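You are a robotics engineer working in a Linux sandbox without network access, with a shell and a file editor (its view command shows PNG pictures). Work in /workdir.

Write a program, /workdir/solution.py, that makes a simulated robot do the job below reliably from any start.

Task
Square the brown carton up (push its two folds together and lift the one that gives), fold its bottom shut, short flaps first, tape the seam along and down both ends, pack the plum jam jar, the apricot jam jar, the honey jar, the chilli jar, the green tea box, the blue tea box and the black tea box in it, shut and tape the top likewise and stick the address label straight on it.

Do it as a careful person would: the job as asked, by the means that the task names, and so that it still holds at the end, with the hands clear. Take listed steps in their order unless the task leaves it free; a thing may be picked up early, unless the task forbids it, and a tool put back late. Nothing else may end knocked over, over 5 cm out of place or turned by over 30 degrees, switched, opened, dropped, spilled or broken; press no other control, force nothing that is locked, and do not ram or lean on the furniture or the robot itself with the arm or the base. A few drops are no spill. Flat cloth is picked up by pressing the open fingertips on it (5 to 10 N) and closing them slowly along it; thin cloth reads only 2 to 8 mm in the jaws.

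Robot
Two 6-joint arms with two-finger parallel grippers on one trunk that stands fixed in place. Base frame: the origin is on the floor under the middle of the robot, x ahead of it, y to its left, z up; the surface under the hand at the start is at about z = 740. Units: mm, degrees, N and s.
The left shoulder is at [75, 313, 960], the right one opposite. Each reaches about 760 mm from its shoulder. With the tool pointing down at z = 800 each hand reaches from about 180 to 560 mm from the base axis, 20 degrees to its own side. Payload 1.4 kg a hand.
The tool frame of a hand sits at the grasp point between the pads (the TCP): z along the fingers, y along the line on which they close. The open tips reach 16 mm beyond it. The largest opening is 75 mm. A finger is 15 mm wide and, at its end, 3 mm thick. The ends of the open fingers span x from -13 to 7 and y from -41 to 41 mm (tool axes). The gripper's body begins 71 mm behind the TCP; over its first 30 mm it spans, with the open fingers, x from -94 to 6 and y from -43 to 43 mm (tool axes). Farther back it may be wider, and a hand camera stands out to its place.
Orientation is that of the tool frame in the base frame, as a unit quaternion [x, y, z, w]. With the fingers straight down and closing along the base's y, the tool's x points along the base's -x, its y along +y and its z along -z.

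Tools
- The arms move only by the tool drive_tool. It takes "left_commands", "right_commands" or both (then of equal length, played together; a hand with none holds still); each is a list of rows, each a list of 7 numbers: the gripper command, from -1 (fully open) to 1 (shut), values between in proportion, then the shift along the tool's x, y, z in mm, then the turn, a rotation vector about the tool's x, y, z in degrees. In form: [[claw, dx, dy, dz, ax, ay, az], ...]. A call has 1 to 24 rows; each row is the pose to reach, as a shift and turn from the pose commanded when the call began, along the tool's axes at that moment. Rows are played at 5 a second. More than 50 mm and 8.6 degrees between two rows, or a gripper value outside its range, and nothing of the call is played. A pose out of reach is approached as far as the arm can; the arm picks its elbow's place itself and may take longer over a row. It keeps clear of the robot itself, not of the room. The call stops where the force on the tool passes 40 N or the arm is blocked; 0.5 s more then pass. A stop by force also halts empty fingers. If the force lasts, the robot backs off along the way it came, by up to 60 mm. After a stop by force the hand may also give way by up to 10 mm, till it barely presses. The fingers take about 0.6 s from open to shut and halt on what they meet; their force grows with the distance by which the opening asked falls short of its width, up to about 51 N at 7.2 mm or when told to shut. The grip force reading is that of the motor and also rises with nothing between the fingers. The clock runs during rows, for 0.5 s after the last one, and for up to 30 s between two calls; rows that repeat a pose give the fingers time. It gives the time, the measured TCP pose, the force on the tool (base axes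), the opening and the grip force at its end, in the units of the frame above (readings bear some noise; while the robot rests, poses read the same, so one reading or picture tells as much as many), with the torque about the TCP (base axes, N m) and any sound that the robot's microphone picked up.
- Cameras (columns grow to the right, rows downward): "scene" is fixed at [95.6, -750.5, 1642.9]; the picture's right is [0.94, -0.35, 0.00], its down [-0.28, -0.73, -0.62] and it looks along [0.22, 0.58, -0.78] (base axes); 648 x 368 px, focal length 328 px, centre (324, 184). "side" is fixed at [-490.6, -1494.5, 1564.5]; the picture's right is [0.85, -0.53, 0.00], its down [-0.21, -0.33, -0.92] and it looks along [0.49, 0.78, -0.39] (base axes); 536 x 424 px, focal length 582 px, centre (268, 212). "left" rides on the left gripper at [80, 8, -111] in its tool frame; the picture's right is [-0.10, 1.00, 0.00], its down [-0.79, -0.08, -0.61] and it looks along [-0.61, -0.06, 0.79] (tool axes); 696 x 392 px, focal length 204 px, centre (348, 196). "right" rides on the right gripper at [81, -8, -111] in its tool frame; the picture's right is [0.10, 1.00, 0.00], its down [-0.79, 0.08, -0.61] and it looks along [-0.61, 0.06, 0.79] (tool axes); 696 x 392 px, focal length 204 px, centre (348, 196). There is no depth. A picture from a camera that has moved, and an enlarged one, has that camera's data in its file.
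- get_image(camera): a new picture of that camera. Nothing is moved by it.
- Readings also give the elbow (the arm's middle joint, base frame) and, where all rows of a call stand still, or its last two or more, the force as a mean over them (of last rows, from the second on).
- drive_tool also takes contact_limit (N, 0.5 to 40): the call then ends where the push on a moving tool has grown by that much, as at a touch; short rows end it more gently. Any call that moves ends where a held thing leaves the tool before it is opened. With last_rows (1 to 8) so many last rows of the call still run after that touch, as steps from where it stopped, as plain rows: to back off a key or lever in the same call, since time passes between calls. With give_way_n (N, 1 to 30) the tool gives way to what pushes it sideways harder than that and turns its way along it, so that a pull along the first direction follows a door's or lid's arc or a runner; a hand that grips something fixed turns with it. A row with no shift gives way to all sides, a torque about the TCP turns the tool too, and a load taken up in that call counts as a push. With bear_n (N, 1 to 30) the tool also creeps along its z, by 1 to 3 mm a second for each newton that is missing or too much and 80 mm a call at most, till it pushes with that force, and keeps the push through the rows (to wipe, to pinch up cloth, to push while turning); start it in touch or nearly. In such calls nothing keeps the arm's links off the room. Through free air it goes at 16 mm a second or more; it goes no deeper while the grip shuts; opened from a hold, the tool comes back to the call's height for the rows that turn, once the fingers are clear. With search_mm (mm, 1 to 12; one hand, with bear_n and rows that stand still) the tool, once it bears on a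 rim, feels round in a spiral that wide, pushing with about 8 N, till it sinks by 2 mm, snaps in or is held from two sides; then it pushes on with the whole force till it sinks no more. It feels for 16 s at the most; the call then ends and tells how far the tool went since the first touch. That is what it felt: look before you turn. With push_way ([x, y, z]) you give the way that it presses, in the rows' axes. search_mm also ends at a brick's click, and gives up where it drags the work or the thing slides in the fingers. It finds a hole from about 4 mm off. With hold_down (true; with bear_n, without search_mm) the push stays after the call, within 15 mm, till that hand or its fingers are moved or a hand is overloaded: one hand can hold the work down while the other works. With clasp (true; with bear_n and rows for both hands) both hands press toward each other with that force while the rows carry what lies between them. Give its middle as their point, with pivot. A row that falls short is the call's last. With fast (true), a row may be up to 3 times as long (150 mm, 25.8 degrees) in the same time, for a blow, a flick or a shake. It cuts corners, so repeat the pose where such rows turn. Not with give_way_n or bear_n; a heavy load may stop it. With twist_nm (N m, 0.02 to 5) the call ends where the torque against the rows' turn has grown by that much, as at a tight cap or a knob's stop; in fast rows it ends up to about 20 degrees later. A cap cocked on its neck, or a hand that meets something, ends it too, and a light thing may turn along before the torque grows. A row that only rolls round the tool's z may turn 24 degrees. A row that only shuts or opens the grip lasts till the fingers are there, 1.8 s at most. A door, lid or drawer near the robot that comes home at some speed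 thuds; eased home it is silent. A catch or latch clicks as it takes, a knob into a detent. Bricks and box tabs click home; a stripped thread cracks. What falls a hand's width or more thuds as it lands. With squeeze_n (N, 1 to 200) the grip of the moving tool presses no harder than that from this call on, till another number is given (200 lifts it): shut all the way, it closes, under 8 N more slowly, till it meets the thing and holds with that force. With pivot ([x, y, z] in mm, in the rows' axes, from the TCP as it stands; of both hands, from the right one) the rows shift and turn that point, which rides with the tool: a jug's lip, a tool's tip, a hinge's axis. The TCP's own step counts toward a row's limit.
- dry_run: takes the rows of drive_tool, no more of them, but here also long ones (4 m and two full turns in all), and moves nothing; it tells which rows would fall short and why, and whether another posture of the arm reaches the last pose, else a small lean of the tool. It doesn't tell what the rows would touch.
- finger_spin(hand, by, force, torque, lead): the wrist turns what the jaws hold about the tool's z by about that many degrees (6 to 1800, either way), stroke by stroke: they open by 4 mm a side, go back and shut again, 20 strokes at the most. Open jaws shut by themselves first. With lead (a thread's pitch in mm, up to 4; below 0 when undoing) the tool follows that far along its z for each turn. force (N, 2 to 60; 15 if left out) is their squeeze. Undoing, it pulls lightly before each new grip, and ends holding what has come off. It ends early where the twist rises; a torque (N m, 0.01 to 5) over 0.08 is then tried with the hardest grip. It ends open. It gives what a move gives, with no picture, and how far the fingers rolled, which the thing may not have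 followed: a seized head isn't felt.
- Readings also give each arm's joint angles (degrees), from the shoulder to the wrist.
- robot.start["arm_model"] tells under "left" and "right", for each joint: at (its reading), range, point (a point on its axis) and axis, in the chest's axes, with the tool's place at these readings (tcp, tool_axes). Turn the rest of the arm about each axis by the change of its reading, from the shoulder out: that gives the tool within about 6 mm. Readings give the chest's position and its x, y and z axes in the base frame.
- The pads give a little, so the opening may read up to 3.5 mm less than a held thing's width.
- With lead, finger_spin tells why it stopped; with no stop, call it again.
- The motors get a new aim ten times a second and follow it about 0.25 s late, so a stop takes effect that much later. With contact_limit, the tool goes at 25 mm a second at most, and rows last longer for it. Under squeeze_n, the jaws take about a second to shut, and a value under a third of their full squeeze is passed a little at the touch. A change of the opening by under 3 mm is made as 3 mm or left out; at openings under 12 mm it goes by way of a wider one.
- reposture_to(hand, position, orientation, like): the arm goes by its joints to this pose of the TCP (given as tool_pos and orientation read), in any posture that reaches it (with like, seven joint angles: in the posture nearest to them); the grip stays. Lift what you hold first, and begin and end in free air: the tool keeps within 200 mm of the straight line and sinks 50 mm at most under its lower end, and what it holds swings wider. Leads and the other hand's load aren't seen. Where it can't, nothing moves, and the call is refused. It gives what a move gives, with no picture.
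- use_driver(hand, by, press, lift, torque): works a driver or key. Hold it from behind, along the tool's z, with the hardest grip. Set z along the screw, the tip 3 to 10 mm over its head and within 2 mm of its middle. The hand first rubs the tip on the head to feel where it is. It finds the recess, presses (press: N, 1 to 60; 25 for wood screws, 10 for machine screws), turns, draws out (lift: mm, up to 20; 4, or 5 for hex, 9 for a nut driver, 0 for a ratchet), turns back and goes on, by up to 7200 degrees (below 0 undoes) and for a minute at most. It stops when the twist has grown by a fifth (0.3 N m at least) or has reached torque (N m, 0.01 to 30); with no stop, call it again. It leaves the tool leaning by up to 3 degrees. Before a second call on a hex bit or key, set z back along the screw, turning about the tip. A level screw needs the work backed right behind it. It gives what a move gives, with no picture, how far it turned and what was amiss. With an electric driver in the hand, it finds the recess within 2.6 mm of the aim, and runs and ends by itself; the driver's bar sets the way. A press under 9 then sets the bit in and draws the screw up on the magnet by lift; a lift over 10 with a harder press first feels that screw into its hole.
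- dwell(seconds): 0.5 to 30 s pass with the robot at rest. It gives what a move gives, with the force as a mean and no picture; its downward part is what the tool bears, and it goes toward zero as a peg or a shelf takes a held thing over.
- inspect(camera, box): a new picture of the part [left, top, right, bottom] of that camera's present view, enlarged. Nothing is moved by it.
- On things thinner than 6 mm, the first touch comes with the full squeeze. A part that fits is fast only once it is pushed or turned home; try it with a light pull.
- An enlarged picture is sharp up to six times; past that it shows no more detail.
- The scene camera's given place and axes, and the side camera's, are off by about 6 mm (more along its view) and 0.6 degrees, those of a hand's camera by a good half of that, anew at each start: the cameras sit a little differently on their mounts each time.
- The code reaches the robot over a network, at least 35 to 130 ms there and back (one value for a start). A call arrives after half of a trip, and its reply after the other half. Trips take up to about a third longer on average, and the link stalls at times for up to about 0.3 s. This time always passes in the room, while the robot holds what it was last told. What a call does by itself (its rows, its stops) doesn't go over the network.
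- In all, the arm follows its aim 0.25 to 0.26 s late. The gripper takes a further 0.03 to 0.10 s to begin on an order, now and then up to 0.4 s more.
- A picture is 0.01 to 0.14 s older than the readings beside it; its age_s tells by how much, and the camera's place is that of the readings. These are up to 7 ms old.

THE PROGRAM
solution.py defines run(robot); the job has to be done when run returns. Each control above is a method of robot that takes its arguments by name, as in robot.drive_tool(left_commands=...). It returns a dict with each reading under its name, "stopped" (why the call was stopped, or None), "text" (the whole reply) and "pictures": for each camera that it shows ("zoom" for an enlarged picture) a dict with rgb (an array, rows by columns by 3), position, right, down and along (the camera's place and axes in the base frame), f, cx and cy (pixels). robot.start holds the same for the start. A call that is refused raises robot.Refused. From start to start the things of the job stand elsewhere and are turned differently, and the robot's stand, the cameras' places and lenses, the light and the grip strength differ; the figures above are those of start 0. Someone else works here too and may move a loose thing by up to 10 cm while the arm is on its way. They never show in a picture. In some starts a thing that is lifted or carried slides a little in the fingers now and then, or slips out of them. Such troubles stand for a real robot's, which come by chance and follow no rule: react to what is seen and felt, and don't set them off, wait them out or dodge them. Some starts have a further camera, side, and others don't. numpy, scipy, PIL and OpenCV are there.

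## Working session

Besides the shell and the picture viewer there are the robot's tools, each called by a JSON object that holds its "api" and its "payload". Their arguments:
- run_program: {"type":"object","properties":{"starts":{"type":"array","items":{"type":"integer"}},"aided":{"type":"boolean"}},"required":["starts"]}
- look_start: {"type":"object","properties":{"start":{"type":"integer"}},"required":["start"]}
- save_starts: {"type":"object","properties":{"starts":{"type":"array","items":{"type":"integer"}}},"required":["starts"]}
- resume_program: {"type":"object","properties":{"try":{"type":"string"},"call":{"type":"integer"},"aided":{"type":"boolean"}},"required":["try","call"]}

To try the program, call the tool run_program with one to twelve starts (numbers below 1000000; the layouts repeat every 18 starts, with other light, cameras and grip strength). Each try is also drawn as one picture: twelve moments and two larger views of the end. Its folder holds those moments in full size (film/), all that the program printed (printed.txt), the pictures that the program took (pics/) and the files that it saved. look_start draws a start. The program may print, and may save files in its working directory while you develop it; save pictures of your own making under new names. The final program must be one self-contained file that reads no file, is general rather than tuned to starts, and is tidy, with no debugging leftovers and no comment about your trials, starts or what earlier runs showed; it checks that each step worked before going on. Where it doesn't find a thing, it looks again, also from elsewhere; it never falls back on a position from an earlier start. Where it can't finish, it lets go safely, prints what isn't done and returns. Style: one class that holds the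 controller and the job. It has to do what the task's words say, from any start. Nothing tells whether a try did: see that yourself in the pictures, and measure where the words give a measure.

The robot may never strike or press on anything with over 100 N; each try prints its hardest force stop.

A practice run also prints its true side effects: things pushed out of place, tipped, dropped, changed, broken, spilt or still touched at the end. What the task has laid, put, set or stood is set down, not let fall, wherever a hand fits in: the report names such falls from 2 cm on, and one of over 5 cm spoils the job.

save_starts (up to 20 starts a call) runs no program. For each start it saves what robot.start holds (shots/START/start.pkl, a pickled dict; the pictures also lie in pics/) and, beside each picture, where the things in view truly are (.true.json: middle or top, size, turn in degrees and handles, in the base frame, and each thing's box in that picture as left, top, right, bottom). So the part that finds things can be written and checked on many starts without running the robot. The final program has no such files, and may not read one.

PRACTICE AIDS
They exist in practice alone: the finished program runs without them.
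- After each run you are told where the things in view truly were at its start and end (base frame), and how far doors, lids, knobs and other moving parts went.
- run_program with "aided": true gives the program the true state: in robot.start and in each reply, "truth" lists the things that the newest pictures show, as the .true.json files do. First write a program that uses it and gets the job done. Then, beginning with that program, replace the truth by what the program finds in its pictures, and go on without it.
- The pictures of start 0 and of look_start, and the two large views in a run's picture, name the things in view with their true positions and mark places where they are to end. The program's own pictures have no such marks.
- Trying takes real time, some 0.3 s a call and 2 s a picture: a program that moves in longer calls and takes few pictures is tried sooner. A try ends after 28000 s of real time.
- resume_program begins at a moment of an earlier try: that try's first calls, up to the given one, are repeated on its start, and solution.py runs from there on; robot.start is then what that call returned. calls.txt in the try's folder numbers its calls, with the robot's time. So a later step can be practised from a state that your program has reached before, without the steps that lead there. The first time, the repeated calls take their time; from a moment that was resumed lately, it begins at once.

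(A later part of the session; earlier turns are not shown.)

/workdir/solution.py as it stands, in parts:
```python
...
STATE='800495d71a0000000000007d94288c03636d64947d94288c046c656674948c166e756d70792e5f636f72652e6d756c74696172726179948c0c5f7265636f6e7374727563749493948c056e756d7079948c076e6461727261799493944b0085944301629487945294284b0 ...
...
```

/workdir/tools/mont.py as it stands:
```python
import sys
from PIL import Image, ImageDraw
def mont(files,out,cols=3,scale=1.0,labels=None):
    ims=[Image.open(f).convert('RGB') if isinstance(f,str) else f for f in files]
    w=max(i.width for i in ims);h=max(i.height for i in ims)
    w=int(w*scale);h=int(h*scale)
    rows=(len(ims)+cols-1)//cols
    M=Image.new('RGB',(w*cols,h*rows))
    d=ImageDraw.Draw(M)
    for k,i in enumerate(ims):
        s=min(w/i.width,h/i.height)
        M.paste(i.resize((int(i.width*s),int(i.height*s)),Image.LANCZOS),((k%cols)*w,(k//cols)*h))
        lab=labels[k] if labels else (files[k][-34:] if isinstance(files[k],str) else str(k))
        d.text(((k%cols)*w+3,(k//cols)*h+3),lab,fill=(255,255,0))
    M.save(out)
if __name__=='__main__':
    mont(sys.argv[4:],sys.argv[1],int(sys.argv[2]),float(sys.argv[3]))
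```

```bash
cd /workdir && cat tools/lib.py tools/kin.py
```

```text
import numpy as np, cv2, pickle
from scipy.spatial.transform import Rotation as Ro
from PIL import Image
np.set_printoptions(precision=1,suppress=True,linewidth=200)
A=lambda *a:np.array(a[0] if len(a)==1 else a,float)
def unit(v): v=np.asarray(v,float); return v/np.linalg.norm(v)
def rot(axis,deg): return Ro.from_rotvec(unit(axis)*np.radians(deg)).as_matrix()
X,Y,Z=np.eye(3)
def frame(z,x):
    z=unit(z); x=unit(np.asarray(x,float)-z*(z@x)); return np.column_stack([x,np.cross(z,x),z])
DOWN=frame(-Z,-X)
def rv(R): return Ro.from_matrix(R).as_rotvec(degrees=True)
sin=lambda a:np.sin(np.radians(a)); cos=lambda a:np.cos(np.radians(a))
H=('left','right')
CAL={13:{'left':[-0.38,-0.64,0.05,-3.66,-0.95,-1.49,3.36,0.97,-5.03,-0.47,0.03,-0.03,-15.2,1.78,-0.59],'right':[-0.07,-0.15,0.15,-3.8,1.7,-2.02,3.54,-0.14,0.59,0.24,-0.03,-0.04,-15.66,8.89,3.38]},
 15:{'left':[-0.51,0.06,-0.17,3.73,-0.37,-3.85,1.39,-1.07,-3.78,-0.27,-0.42,0.08,13.87,-3.3,-3.58],'right':[-0.42,-0.61,-0.23,-0.89,-0.62,3.6,2.62,3.58,1.07,-0.19,-0.12,-0.05,-5.2,-1.42,-1.23]}}
FR=A(.34,.88,.82,.75,.8,.7); SAG=A(0,.45,.6,.5,-.5,0); DROOP=A(0,0,-.3,-.2,.5,0)
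def grav(q):
    q=np.radians(q); t=q[1]+q[2]+q[3]
    a=264*np.sin(q[1]); b=-60*np.cos(q[1]+q[2])+245*np.sin(q[1]+q[2]); c=np.sin(t)*(74+60*np.sin(q[4]))
    return np.array([0,(a*3+b*1.8+c*1.2)/1000,(b*1.8+c*1.2)/1000,c*1.2/200,np.cos(t)*np.cos(q[4]),0])
STIFF=A(80,80,80,11,10.5,10)
def push(h,q,F,at):
    p,R,_=fk(h,q); out=np.zeros(6)
    if not np.any(F): return out
    for i in range(6):
        p1,R1,_=fk(h,q+np.eye(6)[i]*.01); out[i]=(p1+R1@at-p-R@at)@F/1000/np.radians(.01)
    return np.degrees(out/STIFF)
class Dev:
    def __init__(s,robot,cal=15,state=None):
        s.robot=robot; s.r=robot.start; s.n=0; s.cal={h:A(CAL[cal][h]) if cal else np.zeros(15) for h in H}
        s.cmd={h:s.read(h) for h in H}; s.way={h:np.zeros(6) for h in H}; s.trim={h:np.zeros(6) for h in H}
        s.grip={h:(-1. if s.r[h+'_gripper_width']>70 else 1.) for h in H}
        s.aim={h:s.pose(h) for h in H}; s.F={h:np.zeros(3) for h in H}; s.at={h:A(0,0,16) for h in H}; s.mass={h:(0,np.zeros(3)) for h in H}; s.truth={}; s.cams=dict(robot.start.get('pictures') or {})
        if state: s.__dict__.update(pickle.loads(bytes.fromhex(state)))
        s.take(s.r)
    def mark(s,name):
        open(f'state_{name}.txt','w').write(f'{s.n} '+pickle.dumps({k:getattr(s,k) for k in('cmd','way','trim','grip','aim','n','F','at','mass')}|dict(truth=s.truth,cams={k:{a:b for a,b in c.items() if a!='rgb'}|dict(shape=c['rgb'].shape if 'rgb' in c else c['shape']) for k,c in s.cams.items()})).hex())
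    def take(s,r):
        if 'left_tool_pos' in r: s.r=r
        for l in (r.get('text') or '').split('\n'):
            if not l.startswith(('left_','right_','chest','time','left joints','right joints')) and 'left_tool_pos' in r and l.strip() and s.n and not r.get('pictures'): print('  ##',s.n,l[:200])
        for t in r.get('truth') or []: s.truth[t['name']]=t
        return r
    def read(s,h): return A(s.r[h+'_tool_pos']),Ro.from_quat(s.r[h+'_orientation']).as_matrix()
    def q(s,h): return ik(h,*s.read(h))[0]
    def true(s,h,q): c=s.cal[h]; p,R,_=fk(h,q+c[:6]+SAG*grav(q)); return p+c[12:],R
    def pose(s,h): return s.true(h,s.q(h))
    def solve(s,h,p,R):
        c=s.cal[h]; q,m=ik(h,p-c[12:],R); q=q-c[:6]
        q=q-SAG*grav(q)
        if m<3 or (q<LO+2).any() or (q>HI-2).any():
            from scipy.optimize import least_squares
            lo,hi=LO+2,HI-2; lo[2]=22
            def f(x): a,B=s.true(h,x); return np.r_[a-p,rv(B@R.T)*1.5]
            r=least_squares(f,np.clip(q,lo+.1,hi-.1),bounds=(lo,hi),xtol=1e-4); q=r.x
            if np.linalg.norm(r.fun)>3 and s.n!=getattr(s,'warned',-1): s.warned=s.n; print('!! out of reach',h,p,q.round(),r.fun.round())
        return q
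    def show(s,tag='',hs=H):
        for h in hs:
            p,R=s.pose(h);c,C=s.aim[h]
            print(f"[{s.n}] {tag} t={s.r['time']:.0f} {h[0]} p={p} e={p-c} r={rv(R@C.T)} F={A(s.r[h+'_wrist_force'])} w={s.r[h+'_gripper_width']} q={s.q(h).round().astype(int)}",(s.r['stopped'] or '')[:60])
    def send(s,rows,**kw):
        """rows: hand -> list of (commanded joints, grip)"""
        P={h:[(*s.cmd[h],s.grip[h])]+[(*fk(h,q)[:2],g) for q,g in rows[h]] for h in rows}; out={h:[] for h in P}
        for k in range(1,len(P[next(iter(P))])):
            n=max(1,*[int(np.ceil(max(np.linalg.norm(P[h][k][0]-P[h][k-1][0])/49,np.linalg.norm(rv(P[h][k][1].T@P[h][k-1][1]))/8.4))) for h in P])
            for h in P: out[h]+=[(*mix(P[h][k-1],P[h][k],i/n),P[h][k][2]) for i in range(1,n+1)]
        N=len(out[next(iter(P))])
        for a in range(0,N,24):
            arg={}
            for h in P:
                p0,R0=s.cmd[h]; arg[h+'_commands']=[[float(g),*map(float,R0.T@(p-p0)),*map(float,rv(R0.T@R))] for p,R,g in out[h][a:a+24]]
            s.n+=1; r=s.take(s.robot.drive_tool(**arg,**kw))
            for h in P:
                p,R,g=out[h][min(a+24,N)-1]; s.grip[h]=g; s.cmd[h]=s.read(h) if r['stopped'] else (p,R)
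                if r['stopped']: s.aim[h]=s.pose(h)
            if r['stopped']: s.show('STOP'); raise RuntimeError(r['stopped'])
        return r
    def go(s,left=None,right=None,step=30,turn=6,hold=0,quiet=False,settle=0,keep=False,**kw):
        W={h:([w] if isinstance(w,tuple) else w) for h,w in (('left',left),('right',right)) if w is not None}
        T={h:[] for h in W}; cur={h:(*s.aim[h],s.grip[h],s.F[h]) for h in W}
        for k in range(len(next(iter(W.values())))):
            nxt={h:(cur[h][0] if W[h][k][0] is None else A(W[h][k][0]),cur[h][1] if W[h][k][1] is None else W[h][k][1],W[h][k][2] if len(W[h][k])>2 and W[h][k][2] is not None else cur[h][2],A(W[h][k][3]) if len(W[h][k])>3 else np.zeros(3)) for h in W}
            n=max(1,*[int(np.ceil(max(np.linalg.norm(nxt[h][0]-cur[h][0])/step,np.linalg.norm(rv(cur[h][1].T@nxt[h][1]))/turn,np.linalg.norm(nxt[h][3]-cur[h][3])/2)-1e-6)) for h in W])
            for h in W: T[h]+=[(*mix(cur[h],nxt[h],i/n),nxt[h][2],cur[h][3]+(nxt[h][3]-cur[h][3])*i/n) for i in range(1,n+1)]
            cur=nxt
        rows={h:[] for h in W}
        for h in W:
            if not keep: s.trim[h]=np.zeros(6)
            last=s.solve(h,*s.aim[h])
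            for p,R,g,F in T[h]:
                q=s.solve(h,p,R); dq=q-last; mv=abs(dq)>.08; s.way[h]=np.where(mv,np.sign(dq),s.way[h]); last=np.where(mv,q,last)
                s.F[h]=F; rows[h].append((s.ff(h,q),g))
            rows[h]+=[rows[h][-1]]*hold; s.aim[h]=cur[h][:2]
        r=s.send(rows,**kw)
        if settle and not r['stopped']: s.settle(*W,n=settle)
        if not quiet: s.show('go',list(W))
        return r
    def ff(s,h,q): return np.clip(q+s.way[h]*FR+DROOP*grav(q)+s.trim[h]+push(h,q,s.F[h],s.at[h])+push(h,q,Z*9.81*s.mass[h][0],s.mass[h][1]),np.maximum(LO+.5,[-999,-999,18,-999,-999,-999]),HI-.5)
    def settle(s,*hs,n=2,tol=2.5):
        for i in range(n):
            rows={}
            for h in hs:
                p,R=s.pose(h)
                if np.linalg.norm(p-s.aim[h][0])<tol and np.linalg.norm(rv(R.T@s.aim[h][1]))<1: continue
                q=s.solve(h,*s.aim[h]); e=q-s.q(h); mv=abs(e)>A(.15,.25,.25,.3,.3,.5)
                s.way[h]=np.where(mv,np.sign(e),s.way[h]); s.trim[h]=s.trim[h]+e*mv*.8
                rows[h]=[(s.ff(h,q),s.grip[h])]*2
            if not rows: break
            s.send(rows)
    def pic(s,cam,box=None):
        s.n+=1
        r=s.robot.get_image(camera=cam) if box is None else s.robot.inspect(camera=cam,box=[int(b) for b in box])
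        s.take(r); return r['pictures'][cam if box is None else 'zoom']
    def zoom(s,cam,P,size=400):
        c=s.cams[cam]; u=project(c,P); w=size*c['f']/((A(P)-c['position'])@c['along'])/2
        Hh,Ww=(368,648) if cam=='scene' else (424,536)
        return s.pic(cam,[max(0,u[0]-w),max(0,u[1]-w*.7),min(Ww,u[0]+w),min(Hh,u[1]+w*.7)])
    def angles(d):
        t=d.truth.get('brown carton',{})
        print('   ',' '.join(''.join(w[0] for w in n[13:].replace(' flap','').split())+f"={t['now']:.0f}" for n,t in sorted(d.truth.items()) if 'now' in t and 'carton' in n),[t.get(k) for k in('centre','yaw','tilt')])
def mix(a,b,t): return a[0]+(b[0]-a[0])*t, a[1]@Ro.from_rotvec(Ro.from_matrix(a[1].T@b[1]).as_rotvec()*t).as_matrix()
def project(c,P):
    d=np.asarray(P,float)-c['position']; z=d@c['along']
    return np.stack([c['cx']+c['f']*(d@c['right'])/z,c['cy']+c['f']*(d@c['down'])/z],-1)
def carton_frame(d):
    t=d.truth['brown carton inside']; a=np.radians(t['yaw']+90)
    v=A(np.cos(a),np.sin(a),0); u=np.cross(Z,v); O=A(t['top'])+44.6*v; O[2]=740
    return O,u,v
def tip(p,R,g=1,F=(0,0,0)):
    K=A([[x,y,16] for x in(-6,7) for y in(-3,3)])@R.T
    return (p-16*R[:,2]+Z*(16*R[2,2]-K[:,2].min()),R,g,F)
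def seg(a,b,n=None):
    a,b=A(a),A(b); n=n or int(np.linalg.norm(b-a)/7)+2
    return a+(b-a)*np.linspace(0,1,n)[:,None]
def hand_points(h,w):
    P=[];N=[]
    def add(name,p,r=0): P.append(np.c_[p,np.full(len(p),r)]); N.extend([name]*len(p))
    for s in(-1,1):
        for z in(16,10,4,-3,-10,-17,-24,-31,-38,-45,-52,-58,-65):
            x=np.interp(-z,[-16,0,20,40,55],[-6,-16,-33,-58,-92]); t=np.interp(-z,[-16,0,20,60],[3,8,14,25])
            for y in(w/2,w/2+t): add('tip' if z>0 else 'finger',seg((x,s*y,z),(7,s*y,z)))
    for z in(-71,-85):
        for a,b in(((-94,-43),(6,-43)),((6,-43),(6,43)),((6,43),(-94,43)),((-94,43),(-94,-43)),((-44,-43),(-44,43))): add('body',seg((*a,z),(*b,z)))
    add('motor',seg((-44,0,-114),(-44,0,-166)),29); y=8 if h=='left' else -8
    add('stalk',seg((-15,0,-125),(81,y,-125)),6); add('camera',A([[81,y,-120]]),16)
    return np.vstack(P),N
def arm_points(d,h,q,w):
    P,N=hand_points(h,w); p,R=d.true(h,q); pp,RR,(sh,el,wr,W)=fk(h,q); o=p-pp
    P=np.c_[P[:,:3]@R.T+p,P[:,3]]; ax=unit(W-wr); rad=unit(A(*(W-sh)[:2],0)); out=np.cross(ax,np.cross(Z,rad))
    for name,a,b,r in(('j5',W+out*50,W+out*70,32),('wrist',wr,W,30),('forearm',el,wr,32),('upper',sh,el,35)):
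        S=seg(a,b,8)+o; P=np.vstack([P,np.c_[S,np.full(8,r)]]); N=N+[name]*8
    return P,N
def box_dist(P,c,R,half):
    e=abs((P[:,:3]-c)@R)-half
    return np.linalg.norm(np.maximum(e,0),axis=1)+np.minimum(e.max(1),0)-P[:,3]
def carton_boxes(C,T,flap={},shear=90):
    """T columns: u, tube axis (towards 'top'), w. flap angles by name e.g. 'left-','back+'"""
    B={}; u,v,w=T.T
    for name,n,off,e,half,hh in(('left',u,118.3,w,85,47),('right',-u,118.3,w,85,47),('back',w,85,u,120,50.5),('front',-w,85,u,120,50.5)):
        B[name]=(C+n*off,np.column_stack([e,v,n]),A(half,hh,1.75))
        for s,k in((1,'+'),(-1,'-')):
            a=flap.get(name+k,0); f=s*v*cos(a)-n*sin(a)
            B[name+k]=(C+n*off+s*v*hh+f*43,np.column_stack([e,f,np.cross(e,f)]),A(half-3.5,43,1.75))
    return B
def clearance(d,h,pose,w,B,skip=()):
    P,N=arm_points(d,h,d.solve(h,*pose[:2]),w); out={}
    for k,b in B.items():
        D=box_dist(P,*b)
        for part in set(N):
            if (part,k) in skip or part in skip or k in skip: continue
            out[part,k]=D[[n==part for n in N]].min()
    return ' '.join(f'{a}/{b}={x:.0f}' for (a,b),x in sorted(out.items(),key=lambda t:t[1])[:4])
TABLE={'table':(A(500,0,640),np.eye(3),A(400,900,100))}
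import numpy as np
from scipy.spatial.transform import Rotation as Ro
LO=np.array([-148,-88,2,-88,2,-118.]);HI=np.array([173,118,175,88,178,118.])
def fk(side,q):
    s=1 if side=='right' else -1
    base=np.array([60,-300.*s,960])
    q=np.radians(q)
    R=Ro.from_rotvec([0,0,s*q[0]]).as_matrix()
    sh=base+R@[20,0,0]
    ry=lambda a:Ro.from_rotvec([0,a,0]).as_matrix()
    R2=R@ry(q[1]); el=sh+R2@[0,0,264]
    R3=R2@ry(q[2]); wr=el+R3@[-60,0,245]
    R4=R3@ry(q[3]); W=wr+R4@[0,0,73.9]
    R5=R4@Ro.from_rotvec([s*(q[4]-np.pi/2),0,0]).as_matrix()
    R6=R5@Ro.from_rotvec([0,0,s*q[5]]).as_matrix()
    return W+R6@[43.9,0,166.3],R6,(sh,el,wr,W)
def ik(side,p,R):
    s=1 if side=='right' else -1
    base=np.array([60,-300.*s,960])
    W=p-R@[43.9,0,166.3]-base
    a=np.arctan2(W[1],W[0]); r=np.hypot(W[0],W[1])-20
    L=Ro.from_rotvec([0,0,-a]).as_matrix()@R
    z=L[:,2]
    b=-np.arcsin(np.clip(z[1],-1,1)); t=np.arctan2(z[0],z[2])%(2*np.pi)
    M=(Ro.from_rotvec([0,t,0])*Ro.from_rotvec([b,0,0])).as_matrix().T@L
    c=np.arctan2(M[1,0],M[0,0])
    u,v=r-73.9*np.sin(t),W[2]-73.9*np.cos(t)
    d=np.hypot(u,v); l1,l2=264,np.hypot(60,245)
    ce=(d*d-l1*l1-l2*l2)/(2*l1*l2)
    e=np.arccos(np.clip(ce,-1,1))
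    q2=np.arctan2(u,v)-np.arctan2(l2*np.sin(e),l1+l2*np.cos(e))
    q3=e+np.arctan2(60,245)
    q=np.degrees([s*a,q2,q3,t-q2-q3,np.pi/2+s*b,s*c])
    m=min((q-LO).min(),(HI-q).min(),(l1+l2-d))
    return q,m
if __name__=='__main__':
    import pickle
    for i in range(0,18,3):
        s=pickle.load(open(f'shots/{i}/start.pkl','rb'))
        for h in('left','right'):
            q=np.delete(s[h+'_joint angles'],2);p,R,_=fk(h,q)
            R0=Ro.from_quat(s[h+'_orientation']).as_matrix()
            print(np.round(p-s[h+'_tool_pos'],1),np.round(Ro.from_matrix(R@R0.T).as_rotvec(degrees=True),1),np.round(ik(h,np.array(s[h+'_tool_pos']),R0)[0]-q,1))
```

```bash
cd /workdir && cat tools/sq.py tools/turn.py tools/flap.py tools/gun.py tools/mk.sh tools/off.py tools/last.sh; tail -60 solution.py
```

```text
def square(d):
    robot=d.robot; O,u,v=carton_frame(d)
    P=lambda a,b,c:O+a*u+b*v+c*Z
    RL=rot(v,-20)@frame(-Z,-v); RR=rot(v,12)@rot(u,-25)@frame(-Z,-v)
    def look(tag,z=0):
        d.zoom('scene',P(-100,0,80),650) if z else d.pic('scene'); print(tag,end=''); d.angles()
    d.go(left=tip(P(135,-25,150),RL),right=tip(P(-300,-35,150),RR),quiet=True)
    d.go(left=tip(P(128,-25,15),RL),right=tip(P(-300,-35,20),RR),settle=1,quiet=True)
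    d.go(left=tip(P(128,-25,-6),RL),right=tip(P(-300,-35,3),RR),step=5,quiet=True)
    L=lambda F:tip(P(122,-25,-6),RL,1,-F*u)
    d.go(left=L(5),right=tip(P(-292,-35,3),RR,1,5*u),step=6,quiet=True)
    def arc(a,F,R=RR):
        Q=A(-120-170*cos(a),-35,170*sin(a)+1); w=unit((120-Q[0])*u-(Q[2]-4)*Z)
        return tip(P(*Q),R,1,F*w)
    d.go(left=L(7),right=arc(7,7),step=8); 
    d.go(left=L(26),right=arc(7,26),step=8,hold=3); look('ramp')
    S=[(12,24),(18,18),(25,13),(35,9),(45,7),(60,5),(75,4),(90,4)]
    d.go(left=[L(F) for a,F in S[:3]],right=[arc(a,F) for a,F in S[:3]],step=10); look('25',1)
    RR=rot(v,20)@rot(u,-25)@frame(-Z,-v)
    d.go(left=[L(F) for a,F in S[3:]],right=[arc(a,F,RR) for a,F in S[3:]],step=14); look('90',1)
    assert d.truth['brown carton']['tilt']<6
    R2=rot(v,-60)@frame(-Z,-v)
    d.go(left=tip(P(122,-15,15),rot(v,-30)@frame(-Z,-v)),step=8,quiet=True)
    d.go(left=[tip(P(60,-15,12),rot(v,-35)@frame(-Z,-v)),tip(P(-5,-15,8),R2)],right=[tip(P(-185,-20,160),RR),tip(P(-245,-20,160),RR)],step=10);look('lean',1)
    arc=lambda a,u0=-240,r=160:tip(P(u0-r*cos(a),-20,r*sin(a)),RR)
    d.go(right=[arc(a) for a in range(90,146,5)],step=12); look('top',1); d.n+=1;d.take(robot.dwell(seconds=15))
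    d.go(right=[arc(a) for a in range(140,69,-10)],step=20,quiet=True); look('rest',1)
    d.go(left=[tip(P(40,-15,30),R2),tip(P(60,-15,230),RL)],right=[tip(P(-330,-20,200),RR)]*2,quiet=True)
    look('clear'); d.mark('sq'); return True
def tube(C,u,b): T=rot(u,b); return A(C),T@np.column_stack([u,np.cross(u,Z),Z])
def clasp(h,Q,u,pitch,gap=0,F=0,half=120,lean=42,roll=0):
    s=1 if h=='left' else -1; v=np.cross(u,Z)
    dd=v*cos(pitch)-Z*sin(pitch); z=-s*u*sin(lean)+dd*cos(lean)
    R=frame(z,-v*sin(pitch)-Z*cos(pitch))@rot(Z,roll)
    return Q+s*u*(half+gap+2)-R@A(0,0,16),R,1,-s*u*F
def turn(d,Q0,u0,Q1,u1,lift,half=120,F=6,p0=35,p1=100,look=lambda:0):
    both=lambda *L:{h:[clasp(h,*a,half=half) for a in L] for h in H}
    d.go(**both((Q0+Z*150,u0,60,60)),quiet=True)
    d.go(**both((Q0+Z*20,u0,p0,25),(Q0,u0,p0,20)),hold=2,settle=1)
    d.go(**both((Q0,u0,p0,0),(Q0,u0,p0,0,F)),step=8,hold=2); look()
    L=[]
    for t in np.linspace(0,1,9):
        Q=Q0+(Q1-Q0)*t; Q[2]=lift(90*t)+15
        L.append((Q,unit(u0+(u1-u0)*t),p0+(p1-p0)*t,0,F))
    for k in(L[:1],L[1:3],L[3:5],L[5:7],L[7:]): d.go(**both(*k),step=15,turn=4,hold=1); look()
    d.go(**both((Q1-Z*5,u1,p1,0,F)),step=5,hold=1); look()
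    d.go(**both((Q1,u1,p1,0,0),(Q1,u1,p1,25,0)),step=10,quiet=True)
    d.go(**both((Q1+Z*50,u1,70,80,0)),quiet=True)
def standing(d):
    t=d.truth['brown carton inside']; a=np.radians(t['yaw']+90); v=A(np.cos(a),np.sin(a),0)
    return A(*t['top'][:2],740),np.cross(Z,v),v
def on_flap(Hh,n,a,r,R,F=0,off=0,g=1):
    """fingertip on the outside of the flap hinged at Hh with outward normal n"""
    f=Z*cos(a)-n*sin(a); m=n*cos(a)+Z*sin(a)
    K=A([[x,y,16] for x in(-6,7) for y in(-3,3)])@R.T
    return Hh+f*r+m*(1.75+off)-R[:,2]*16+m*((R[:,2]*16)@m-(K@m).min()),R,g,-m*F
GRIP=A(44,0,-7); BETA=45; ROLLER=A(231,-34,0)
def hand_on_gun(G,RG):
    return G+RG@GRIP,RG@rot(Y,-BETA)@DOWN
def gun_at(p,t,el):
    """roller centre at p, travel direction t, handle elevation el"""
    RG=frame(np.cross(Z,t),-(t*cos(el)+Z*sin(el)))
    return hand_on_gun(p-RG@ROLLER,RG)
def gun_now(d):
    p,R=d.pose('right'); RG=R@(rot(Y,-BETA)@DOWN).T; G=p-RG@GRIP
    return G,RG
def take_gun(d,G,RG):
    p,R=hand_on_gun(G,RG)
    d.go(right=[(p+RG@A(-40,0,140),R,-1),(p+RG@A(-25,0,40),R,-.3),(p,R)],settle=1,step=20,quiet=True); d.go(right=(None,None,1),hold=4,quiet=True)
    d.mass['right']=(.45,R.T@RG@(A(105,15,0)-GRIP)); d.at['right']=R.T@RG@(ROLLER-GRIP)
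    d.go(right=(p+Z*60,R),step=15)
def gun_on(p,n,t,el,F=0,pull=0):
    RG=frame(np.cross(n,t),-(t*cos(el)+n*sin(el)))
    return (*hand_on_gun(p+n*12-RG@ROLLER,RG),1,-n*F+t*pull)
#!/bin/bash
# mk.sh [run state] <<E : lib + kin + stdin -> solution.py ; with args, STATE= from runs/<run>*/state_<name>.txt
cd /workdir; cat tools/lib.py > solution.py; sed -n '/^LO=/,/^if __name__/p' tools/kin.py | grep -v __name__ >> solution.py
if [ -n "$1" ]; then f=$(ls runs/$1*/state_$2.txt); echo "STATE='$(cut -d' ' -f2 $f)'" >> solution.py; echo "resume $(dirname $f) call $(cut -d' ' -f1 $f)"; fi
cat >> solution.py
cat >> solution.py <<'X'
def run(robot):
    try: main(robot)
    except Exception:
        import traceback; print(traceback.format_exc())
    print(' '*2500)
X
import sys,pickle; sys.path.insert(0,'/workdir')
from solution import *
class Fake: start=pickle.load(open('/workdir/shots/15/start.pkl','rb'))
d=Dev(Fake())
#!/bin/bash
# usage: last.sh [cols scale glob]
cd /workdir; R=$(ls -dt runs/*/ | head -1); echo $R; date +%T; grep -v '^ *$' $R/printed.txt | cut -c1-${W:-260} | tail -${N:-70}
F=$(ls $R/pics/*${3}*.png 2>/dev/null| grep -v /000_ | tail -${K:-16}); [ -n "$F" ] && python3 tools/mont.py view/a.png ${1:-4} ${2:-0.7} $F
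TABLE={'table':(A(500,0,640),np.eye(3),A(400,900,100))}
LO=np.array([-148,-88,2,-88,2,-118.]);HI=np.array([173,118,175,88,178,118.])
def fk(side,q):
    s=1 if side=='right' else -1
    base=np.array([60,-300.*s,960])
    q=np.radians(q)
    R=Ro.from_rotvec([0,0,s*q[0]]).as_matrix()
    sh=base+R@[20,0,0]
    ry=lambda a:Ro.from_rotvec([0,a,0]).as_matrix()
    R2=R@ry(q[1]); el=sh+R2@[0,0,264]
    R3=R2@ry(q[2]); wr=el+R3@[-60,0,245]
    R4=R3@ry(q[3]); W=wr+R4@[0,0,73.9]
    R5=R4@Ro.from_rotvec([s*(q[4]-np.pi/2),0,0]).as_matrix()
    R6=R5@Ro.from_rotvec([0,0,s*q[5]]).as_matrix()
    return W+R6@[43.9,0,166.3],R6,(sh,el,wr,W)
def ik(side,p,R):
    s=1 if side=='right' else -1
    base=np.array([60,-300.*s,960])
    W=p-R@[43.9,0,166.3]-base
    a=np.arctan2(W[1],W[0]); r=np.hypot(W[0],W[1])-20
    L=Ro.from_rotvec([0,0,-a]).as_matrix()@R
    z=L[:,2]
    b=-np.arcsin(np.clip(z[1],-1,1)); t=np.arctan2(z[0],z[2])%(2*np.pi)
    M=(Ro.from_rotvec([0,t,0])*Ro.from_rotvec([b,0,0])).as_matrix().T@L
    c=np.arctan2(M[1,0],M[0,0])
    u,v=r-73.9*np.sin(t),W[2]-73.9*np.cos(t)
    d=np.hypot(u,v); l1,l2=264,np.hypot(60,245)
    ce=(d*d-l1*l1-l2*l2)/(2*l1*l2)
    e=np.arccos(np.clip(ce,-1,1))
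    q2=np.arctan2(u,v)-np.arctan2(l2*np.sin(e),l1+l2*np.cos(e))
    q3=e+np.arctan2(60,245)
    q=np.degrees([s*a,q2,q3,t-q2-q3,np.pi/2+s*b,s*c])
    m=min((q-LO).min(),(HI-q).min(),(l1+l2-d))
    return q,m
STATE='800495d71a0000000000007d94288c03636d64947d94288c046c656674948c166e756d70792e5f636f72652e6d756c74696172726179948c0c5f7265636f6e7374727563749493948c056e756d7079948c076e6461727261799493944b0085944301629487945294284b014b03859468078c0564747970659493948c02663894898887945294284b038c013c944e4e4e4affffffff4affffffff4b00749462894318bb89b6a68a7f7a402e48ce5ee4e56740cf37562e85af8e4094749462680668094b008594680b87945294284b014b034b0386946813894348fbdc75139e61edbfcaff7a389d4ecf3f5fb7413faaf2d33f61ceb8ee8afba2bff79a9f08d45de73f306c6112c5d4e5bf4648942fc83ed9bfa0e40dd4156ae4bf474a11bc062ae5bf9474946286948c05726967687494680668094b008594680b87945294284b014b038594681389431883f205b5dace7a40fcc6a2e0d2df6cc0083e47df154a8e4094749462680668094b008594680b87945294284b014b034b0386946813894348a17fafbedb6aedbf83f0451c0762d3bf63e826900f16d03f86d5d35f2b06acbf40592ca1c162e73f62036d18bdc5e53fcb1572c59af1d8bf975e10a73493e33fee94ac496307e6bf947494628694758c03776179947d94286803680668094b008594680b87945294284b014b0685946813894330000000000000f0bf000000000000f0bf000000000000f03f000000000000f0bf000000000000f0bf000000000000f0bf94749462681f680668094b008594680b87945294284b014b0685946813894330000000000000f0bf000000000000f0bf000000000000f03f000000000000f0bf000000000000f0bf000000000000f0bf94749462758c047472696d947d94286803680668094b008594680b87945294284b014b068594681389433000000000000000000000000000000000000000000000000000000000000000000000000000000000000000000000000094749462681f680668094b008594680b87945294284b014b068594681389433000000000000000000000000000000000000000000000000000000000000000000000000000000000000000000000000094749462758c0467726970947d942868034b01681f4b01758c0361696d947d94286803680668094b008594680b87945294284b014b03859468138943189116a0aeee9e7a40be206e4998166840e75367cd623d8e4094749462680668094b008594680b87945294284b014b034b03869468138943481c2d5242f611eebf3b460b7f284bcd3fc85bfa575444d03f8c2c11d105c1603cc2be33a8d7c7e73fd80be2968469e5bff80b8a74a8e3d5bf25f96f23f11ee4bfcaf9d459b358e6bf947494628694681f680668094b008594680b87945294284b014b03859468138943189116a0aeee9e7a40be206e4998166dc0e75367cd623d8e4094749462680668094b008594680b87945294284b014b034b03869468138943481c2d5242f611eebf3b460b7f2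84bcdbfc85bfa575444d03f8c2c11d105c160bcc2be33a8d7c7e73fd80be2968469e53ff80b8a74a8e3d5bf25f96f23f11ee43fcaf9d459b358e6bf947494628694758c016e944b2b8c0146947d94286803680668094b008594680b87945294284b014b038594681389431800000000000000000000000000000000000000000000000094749462681f680668094b008594680b87945294284b014b038594681389431800000000000000000000000000000000000000000000000094749462758c026174947d94286803680668094b008594680b87945294284b014b03859468108c02663894898887945294284b0368144e4e4e4affffffff4affffffff4b0074946289431800000000000000000000000000000000000000000000304094749462681f680668094b008594680b87945294284b014b038594687e89431800000000000000000000000000000000000000000000304094749462758c046d617373947d942868034b00680668094b008594680b87945294284b014b038594687e894318000000000000000000000000000000000000000000000000947494628694681f4b00680668094b008594680b87945294284b014b038594687e894318000000000000000000000000000000000000000000000000947494628694758c057472757468947d94288c0c62726f776e20636172746f6e947d94288c046e616d65948c0c62726f776e20636172746f6e948c0663656e747265945d942847407550000000000047c03100000000000047408b600000000000658c0473697a65945d942847406e000000000000474059400000000000474010000000000000658c037961779447c055c000000000008c0474696c74944b5a8c0a666f6f745f746f705f7a945d9428474089d0000000000047408cf8000000000065758c0c706c756d206a616d206a6172947d9428689c8c0c706c756d206a616d206a617294689e5d942847407570000000000047406da000000000004740881800000000006568a05d942847404700000000000047404700000000000047404f0000000000006568a247c063c0000000000068a34b0068a45d942847408720000000000047408910000000000065758c1362726f776e20636172746f6e20696e73696465947d9428689c8c1362726f776e20636172746f6e20696e73696465948c03746f70945d942847407ab0000000000047c02a00000000000047408cc800000000006568a05d942847406c800000000000474063c000000000006568a247c055c00000000000758c0f61707269636f74206a616d206a6172947d9428689c8c0f61707269636f74206a616d206a617294689e5d94284740754000000000004740779000000000004740881800000000006568a05d942847404700000000000047404700000000000047404f0000000000006568a247405240000000000068a34b0068a45d942847408720000000000047408910000000000065758c09686f6e6579206a6172947d9428689c8c09686f6e6579206a617294689e5d942847407de000000000004740756000000000004740881800000000006568a05d942847404700000000000047404700000000000047404f0000000000006568a247c057c0000000000068a34b0068a45d9428474087200000000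00047408910000000000065758c0a6368696c6c69206a6172947d9428689c8c0a6368696c6c69206a617294689e5d942847407ad00000000000474079c000000000004740881800000000006568a05d942847404700000000000047404700000000000047404f0000000000006568a247406460000000000068a34b0068a45d942847408720000000000047408910000000000065758c0d677265656e2074656120626f78947d9428689c8c0d677265656e2074656120626f7894689e5d9428474080e80000000000474074b000000000004740883000000000006568a05d942847404a0000000000004740440000000000004740510000000000006568a247405400000000000068a34b0068a45d942847408720000000000047408940000000000065758c0c626c75652074656120626f78947d9428689c8c0c626c75652074656120626f7894689e5d9428474083b800000000004740726000000000004740883000000000006568a05d942847404a0000000000004740440000000000004740510000000000006568a247405e40000000000068a34b0068a45d942847408720000000000047408940000000000065758c0d626c61636b2074656120626f78947d9428689c8c0d626c61636b2074656120626f7894689e5d94284740844000000000004740548000000000004740883000000000006568a05d942847404a0000000000004740440000000000004740510000000000006568a247c04080000000000068a34b0068a45d942847408720000000000047408940000000000065758c0d61646472657373206c6162656c947d9428689c8c0d61646472657373206c6162656c94689e5d942847408008000000000047c07c7000000000004740897800000000006568a05d942847405300000000000047405c8000000000004700000000000000006568a247c05680000000000068a34b0068a45d942847408970000000000047408980000000000065758c1d62726f776e20636172746f6e206261636b20626f74746f6d20666c6170947d94288c046e616d65948c1d62726f776e20636172746f6e206261636b20626f74746f6d20666c6170948c0663656e747265945d9428474077d0000000000047c05840000000000047408c900000000000658c0768616e646c6573945d945d9428474075b0000000000047c06100000000000047408c90000000000065618c056d6f766573948c057475726e73948c0461786973945d9428473f947ae147ae147b47bff0000000000000470000000000000000658c057069766f74945d942847407a80000000000047c05800000000000047408c900000000000658c036e6f77944700000000000000008c09736875745f6f70656e945d942847405680000000000047000000000000000065758c1e62726f776e20636172746f6e2066726f6e7420626f74746f6d20666c6170947d94288c046e616d659468ee8c0663656e747265945d9428474077100000000000474051800000000000474087300000000000658c0768616e646c6573945d945d9428474074e0000000000047405b40000000000047408730000000000065618c056d6f766573948c057475726e73948c0461786973945d9428470000000000000000473ff00000000000004700000000000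00000658c057069766f74945d9428474079c00000000000474051800000000000474087300000000000658c036e6f77944700000000000000008c09736875745f6f70656e945d942847405680000000000047000000000000000065758c1e62726f776e20636172746f6e20726967687420626f74746f6d20666c6170947d9428689c8c1e62726f776e20636172746f6e20726967687420626f74746f6d20666c617094689e5d942847407b10000000000047c061a0000000000047408e300000000000658c0768616e646c6573945d945d942847407950000000000047c06180000000000047408f48000000000065618c056d6f766573948c057475726e73948c0461786973945d942847bff0000000000000473f9eb851eb851eb8470000000000000000658c057069766f74945d942847407b10000000000047c061a0000000000047408cd80000000000658c036e6f77944700000000000000008c09736875745f6f70656e945d942847405680000000000047000000000000000065758c1d62726f776e20636172746f6e206c65667420626f74746f6d20666c6170947d9428689c8c1d62726f776e20636172746f6e206c65667420626f74746f6d20666c617094689e5d942847407a600000000000474059c0000000000047408e300000000000656a030100005d945d942847407c10000000000047405980000000000047408f48000000000065616a060100008c057475726e73946a080100005d9428473ff000000000000047bf9eb851eb851eb8470000000000000000656a0a0100005d942847407a600000000000474059c0000000000047408cd80000000000656a0c0100004780000000000000006a0d0100005d942847405680000000000047000000000000000065758c1662726f776e20636172746f6e206261636b2077616c6c947d942868de8c1662726f776e20636172746f6e206261636b2077616c6c9468e05d942847407db0000000000047c057c0000000000047408c9000000000006568e58c057475726e739468e75d942847bff000000000000047bf947ae147ae147b4700000000000000006568e95d942847407dd0000000000047c06ae0000000000047408c8000000000006568eb4740588ccccccccccd68ec5d942847405680000000000047000000000000000065758c1762726f776e20636172746f6e2072696768742077616c6c947d9428689c8c1762726f776e20636172746f6e2072696768742077616c6c94689e5d942847407b10000000000047c061a0000000000047408b600000000000656a060100008c057475726e73946a080100005d9428470000000000000000470000000000000000473ff0000000000000656a0a0100005d9428474075c0000000000047c06100000000000047408b600000000000656a0c01000047405559999999999a6a0d0100005d942847405680000000000047000000000000000065758c0c72656420746170652067756e947d94288c046e616d65948c0c72656420746170652067756e948c0663656e747265945d942847407dd0000000000047c073800000000000474088080000000000658c0473697a65945d942847407330000000000047405f40000000000047404d000000000000658c0379617794470000000000000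0008c0474696c74944b008c0a666f6f745f746f705f7a945d9428474087200000000000474088f00000000000658c0768616e646c6573945d945d9428474077f0000000000047c0749000000000004740880800000000006561758c1662726f776e20636172746f6e206c6566742077616c6c947d9428689c8c1662726f776e20636172746f6e206c6566742077616c6c94689e5d942847407a600000000000474059c0000000000047408b600000000000656a060100008c057475726e73946a080100005d9428470000000000000000470000000000000000473ff0000000000000656a0a0100005d942847407fb0000000000047405880000000000047408b600000000000656a0c01000047405559999999999a6a0d0100005d942847405680000000000047000000000000000065758c1a62726f776e20636172746f6e206c65667420746f7020666c6170947d9428689c8c1a62726f776e20636172746f6e206c65667420746f7020666c617094689e5d942847407a600000000000474059800000000000474088980000000000656a030100005d945d942847407a60000000000047405940000000000047408780000000000065616a060100008c057475726e73946a080100005d942847bff0000000000000473f9eb851eb851eb8470000000000000000656a0a0100005d942847407a600000000000474059c00000000000474089f00000000000656a0c010000473ff33333333333336a0d0100005d942847405680000000000047000000000000000065758c1b62726f776e20636172746f6e20726967687420746f7020666c6170947d9428689c8c1b62726f776e20636172746f6e20726967687420746f7020666c617094689e5d942847407b10000000000047c061a00000000000474088980000000000656a030100005d945d942847407b10000000000047c061a0000000000047408780000000000065616a060100008c057475726e73946a080100005d9428473ff000000000000047bf9eb851eb851eb8470000000000000000656a0a0100005d942847407b10000000000047c061a00000000000474089f00000000000656a0c0100004700000000000000006a0d0100005d94284740568000000000004700000000000000006575758c0463616d73947d94288c057363656e65947d94288c08706f736974696f6e94680668094b008594680b87945294284b014b038594687e894318cdcccccccccc5a409a99999999698ec0cdccccccccda9b40947494628c05726967687494680668094b008594680b87945294284b014b038594687e8943189cc420b07268ed3fea043411363cd9bf0000000000000000947494628c04646f776e94680668094b008594680b87945294284b014b038594687e894318ea043411363cd1bff7065f984c15e4bfe5f21fd26f5fe7bf947494628c05616c6f6e6794680668094b008594680b87945294284b014b038594687e8943183bdf4f8d976ed23fecc039234a7be53f4260e5d022dbe5bf947494628c01669447407f9800000000008c026378944740744000000000008c026379944740670000000000008c056167655f7394473fb74bc6a7ef9db28c057368617065944d70014d88024b038794758c057269676874947d94288c08706f736974696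f6e94680668094b008594680b87945294284b014b038594687e8943189a99999999996740cdcccccccc8c41c09a999999990f9140947494628c05726967687494680668094b008594680b87945294284b014b038594687e8943183ee8d9acfa5cbdbfb515fbcbeec9ef3fc7bab88d06f0463f947494628c04646f776e94680668094b008594680b87945294284b014b038594687e894318e9482eff21fde83fe9482eff21fdb63f0f0bb5a679c7e33f947494628c05616c6f6e6794680668094b008594680b87945294284b014b038594687e894318d9cef753e3a5e33fd734ef384547b23ff4fdd478e926e9bf947494626a740100004740698666666666668c02637894474075c000000000008c026379944740688000000000008c056167655f7394473fa89374bc6a7efa6a780100004d88014db8024b038794758c046c656674947d94288c08706f736974696f6e94680668094b008594680b87945294284b014b038594687e8943189a99999999796a40000000000088734033333333330b9140947494628c05726967687494680668094b008594680b87945294284b014b038594687e89431879e9263108acbc3f7ac7293a92cbef3f5396218e75718bbf947494628c04646f776e94680668094b008594680b87945294284b014b038594687e8943189a081b9e5e29e93fad69de718a8eb4bf7cf2b0506b9ae33f947494628c05616c6f6e6794680668094b008594680b87945294284b014b038594687e8943185396218e7571e33fe4141dc9e53fb4bfeeebc039234ae9bf947494626a740100004740698666666666668c02637894474075c000000000008c026379944740688000000000008c056167655f7394473fa70a3d70a3d70a6a780100004d88014db8024b038794758c0473696465947d94288c08706f736974696f6e94680668094b008594680b87945294284b014b038594687e89431866666666666640c000000000009093c06666666666849140947494628c05726967687494680668094b008594680b87945294284b014b038594687e8943188d28ed0dbe30ed3fb5a679c7293adabf0000000000000000947494628c04646f776e94680668094b008594680b87945294284b014b038594687e89431876e09c11a5bdb1bf1cebe2361ac0c3bfd200de02098aefbf947494628c05616c6f6e6794680668094b008594680b87945294284b014b038594687e8943187daeb6627fd9d93ff853e3a59bc4ec3ff775e09c11a5c5bf947494626a740100004740823400000000008c02637894474070c000000000008c0263799447406a8000000000008c056167655f7394473fb74bc6a7ef9db26a780100004da8014d18024b0387947575752e'
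def standing(d):
    t=d.truth['brown carton inside']; a=np.radians(t['yaw']+90); v=A(np.cos(a),np.sin(a),0)
    return A(*t['top'][:2],740),np.cross(Z,v),v
def on_flap(Hh,n,a,r,R,F=0,off=0,g=1):
    """fingertip on the outside of the flap hinged at Hh with outward normal n"""
    f=Z*cos(a)-n*sin(a); m=n*cos(a)+Z*sin(a)
    K=A([[x,y,16] for x in(-6,7) for y in(-3,3)])@R.T
    return Hh+f*r+m*(1.75+off)-R[:,2]*16+m*((R[:,2]*16)@m-(K@m).min()),R,g,-m*F
def main(robot):
    d=Dev(robot,state=STATE); C,u,v=standing(d); print(C,u)
    def look(tag): d.zoom('scene',C+Z*200,450); print(tag,end=''); d.angles()
    def dwell(t): d.n+=1;d.take(robot.dwell(seconds=t))
    S={'left':1,'right':-1}
    def both(L,r=58,off=0): return {h:[on_flap(C+s*u*118.3+Z*183.5-v*10,s*u,a,r,frame(-Z*cos(25)-s*u*sin(25)+v*.15,-s*u),0,off) for a in L] for h,s in S.items()}
    d.go(**both([-30,-10],off=10),hold=1)
    for top,hold in((45,0),(90,0),(90,20),(115,0),(135,0),(135,15)):
        d.go(**both(range(0,top+1,15 if top!=115 else 23)),step=15,hold=1); look(f'at {top}')
        if hold: dwell(hold)
        d.go(**both(range(top,-1,-15),off=8),step=20,quiet=True); look('   rest')
    dwell(20); look('later'); d.mark('short')
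def run(robot):
    try: main(robot)
    except Exception:
        import traceback; print(traceback.format_exc())
    print(' '*2500)
```

```bash
cd /workdir
ls view runs | head -80; ls runs/029*/ runs/029*/film
```

```text
runs:
002_start3
003_start3
004_start12
004_start7
005_start9
006_start9
007_start11
007_start13
007_start15
008_start13
008_start15
009_start15
010_start15
011_start15
012_start15
013_start15
013_start9
014_start15
015_start15
016_start15
017_start15
018_start15
019_start15
020_start15
021_start15
022_start15
023_start15
024_start15
025_start15
026_start15
027_start15
028_start15
029_start15

view:
a.png
b.png
ba13.pkl
ba15.pkl
fit11.pkl
fit13.pkl
fit15.pkl
true13.pkl
true15.pkl
runs/029_start15/:
calls.txt
film
film.png
pics
printed.txt
solution.py
state_short.txt

runs/029_start15/film:
00_51s.png
01_56s.png
02_61s.png
03_67s.png
04_72s.png
05_79s.png
06_109s.png
07_116s.png
08_123s.png
09_142s.png
10_165s.png
11_165s.png
```

View /workdir/start0/pics/000_scene.png

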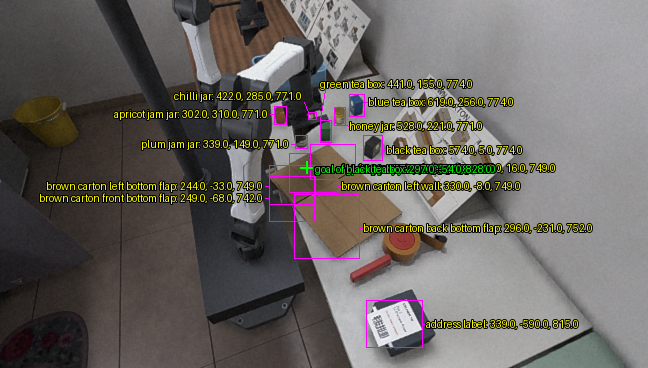

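```bash
cd /workdir && for r in 002 003 004 005 023 024 025 027; do for d in runs/${r}_*; do echo $d $(ls $d/pics | grep png | tr '\n' ' '); done; done
```

```text
runs/002_start3 000_left.png 000_right.png 000_scene.png 000_side.png 001_zoom.png 002_zoom.png 003_zoom.png 004_zoom.png 005_zoom.png 006_zoom.png 007_zoom.png 008_zoom.png
runs/003_start3 000_left.png 000_right.png 000_scene.png 000_side.png 002_right.png 004_right.png 006_right.png 007_zoom.png 010_right.png 012_right.png 020_scene.png
runs/004_start12 000_left.png 000_right.png 000_scene.png 000_side.png 001_zoom.png 002_zoom.png 003_zoom.png 004_zoom.png
runs/004_start7 000_left.png 000_right.png 000_scene.png 000_side.png 001_zoom.png 002_zoom.png 003_zoom.png 004_zoom.png
runs/005_start9 000_left.png 000_right.png 000_scene.png 000_side.png 002_zoom.png 005_zoom.png 007_zoom.png 010_zoom.png
runs/023_start15 000_left.png 000_right.png 000_scene.png 000_side.png 002_right.png 005_right.png 011_right.png 014_right.png 015_zoom.png 016_zoom.png 018_right.png 019_zoom.png 020_zoom.png 023_right.png 024_zoom.png 025_zoom.png
runs/024_start15 000_left.png 000_right.png 000_scene.png 000_side.png 005_right.png 008_right.png 011_right.png 013_right.png 016_right.png 019_zoom.png 022_zoom.png 024_zoom.png 026_zoom.png 029_zoom.png 031_zoom.png 033_zoom.png 035_zoom.png 038_zoom.png
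runs/025_start15 000_left.png 000_right.png 000_scene.png 000_side.png 005_right.png 008_right.png 010_right.png 013_right.png 016_right.png 019_zoom.png 022_zoom.png 024_zoom.png 026_zoom.png 029_zoom.png 031_zoom.png
runs/027_start15 030_scene.png 041_zoom.png 043_zoom.png 045_zoom.png 047_zoom.png 050_zoom.png 052_zoom.png 054_zoom.png
```

```bash
cd /workdir && python3 tools/mont.py view/a.png 3 0.8 runs/023_start15/pics/{002_right,005_right,011_right,015_zoom,019_zoom,024_zoom}.png; python3 tools/mont.py view/b.png 3 0.8 runs/002_start3/pics/00[1-6]_zoom.png
```

```text
(no output)
```

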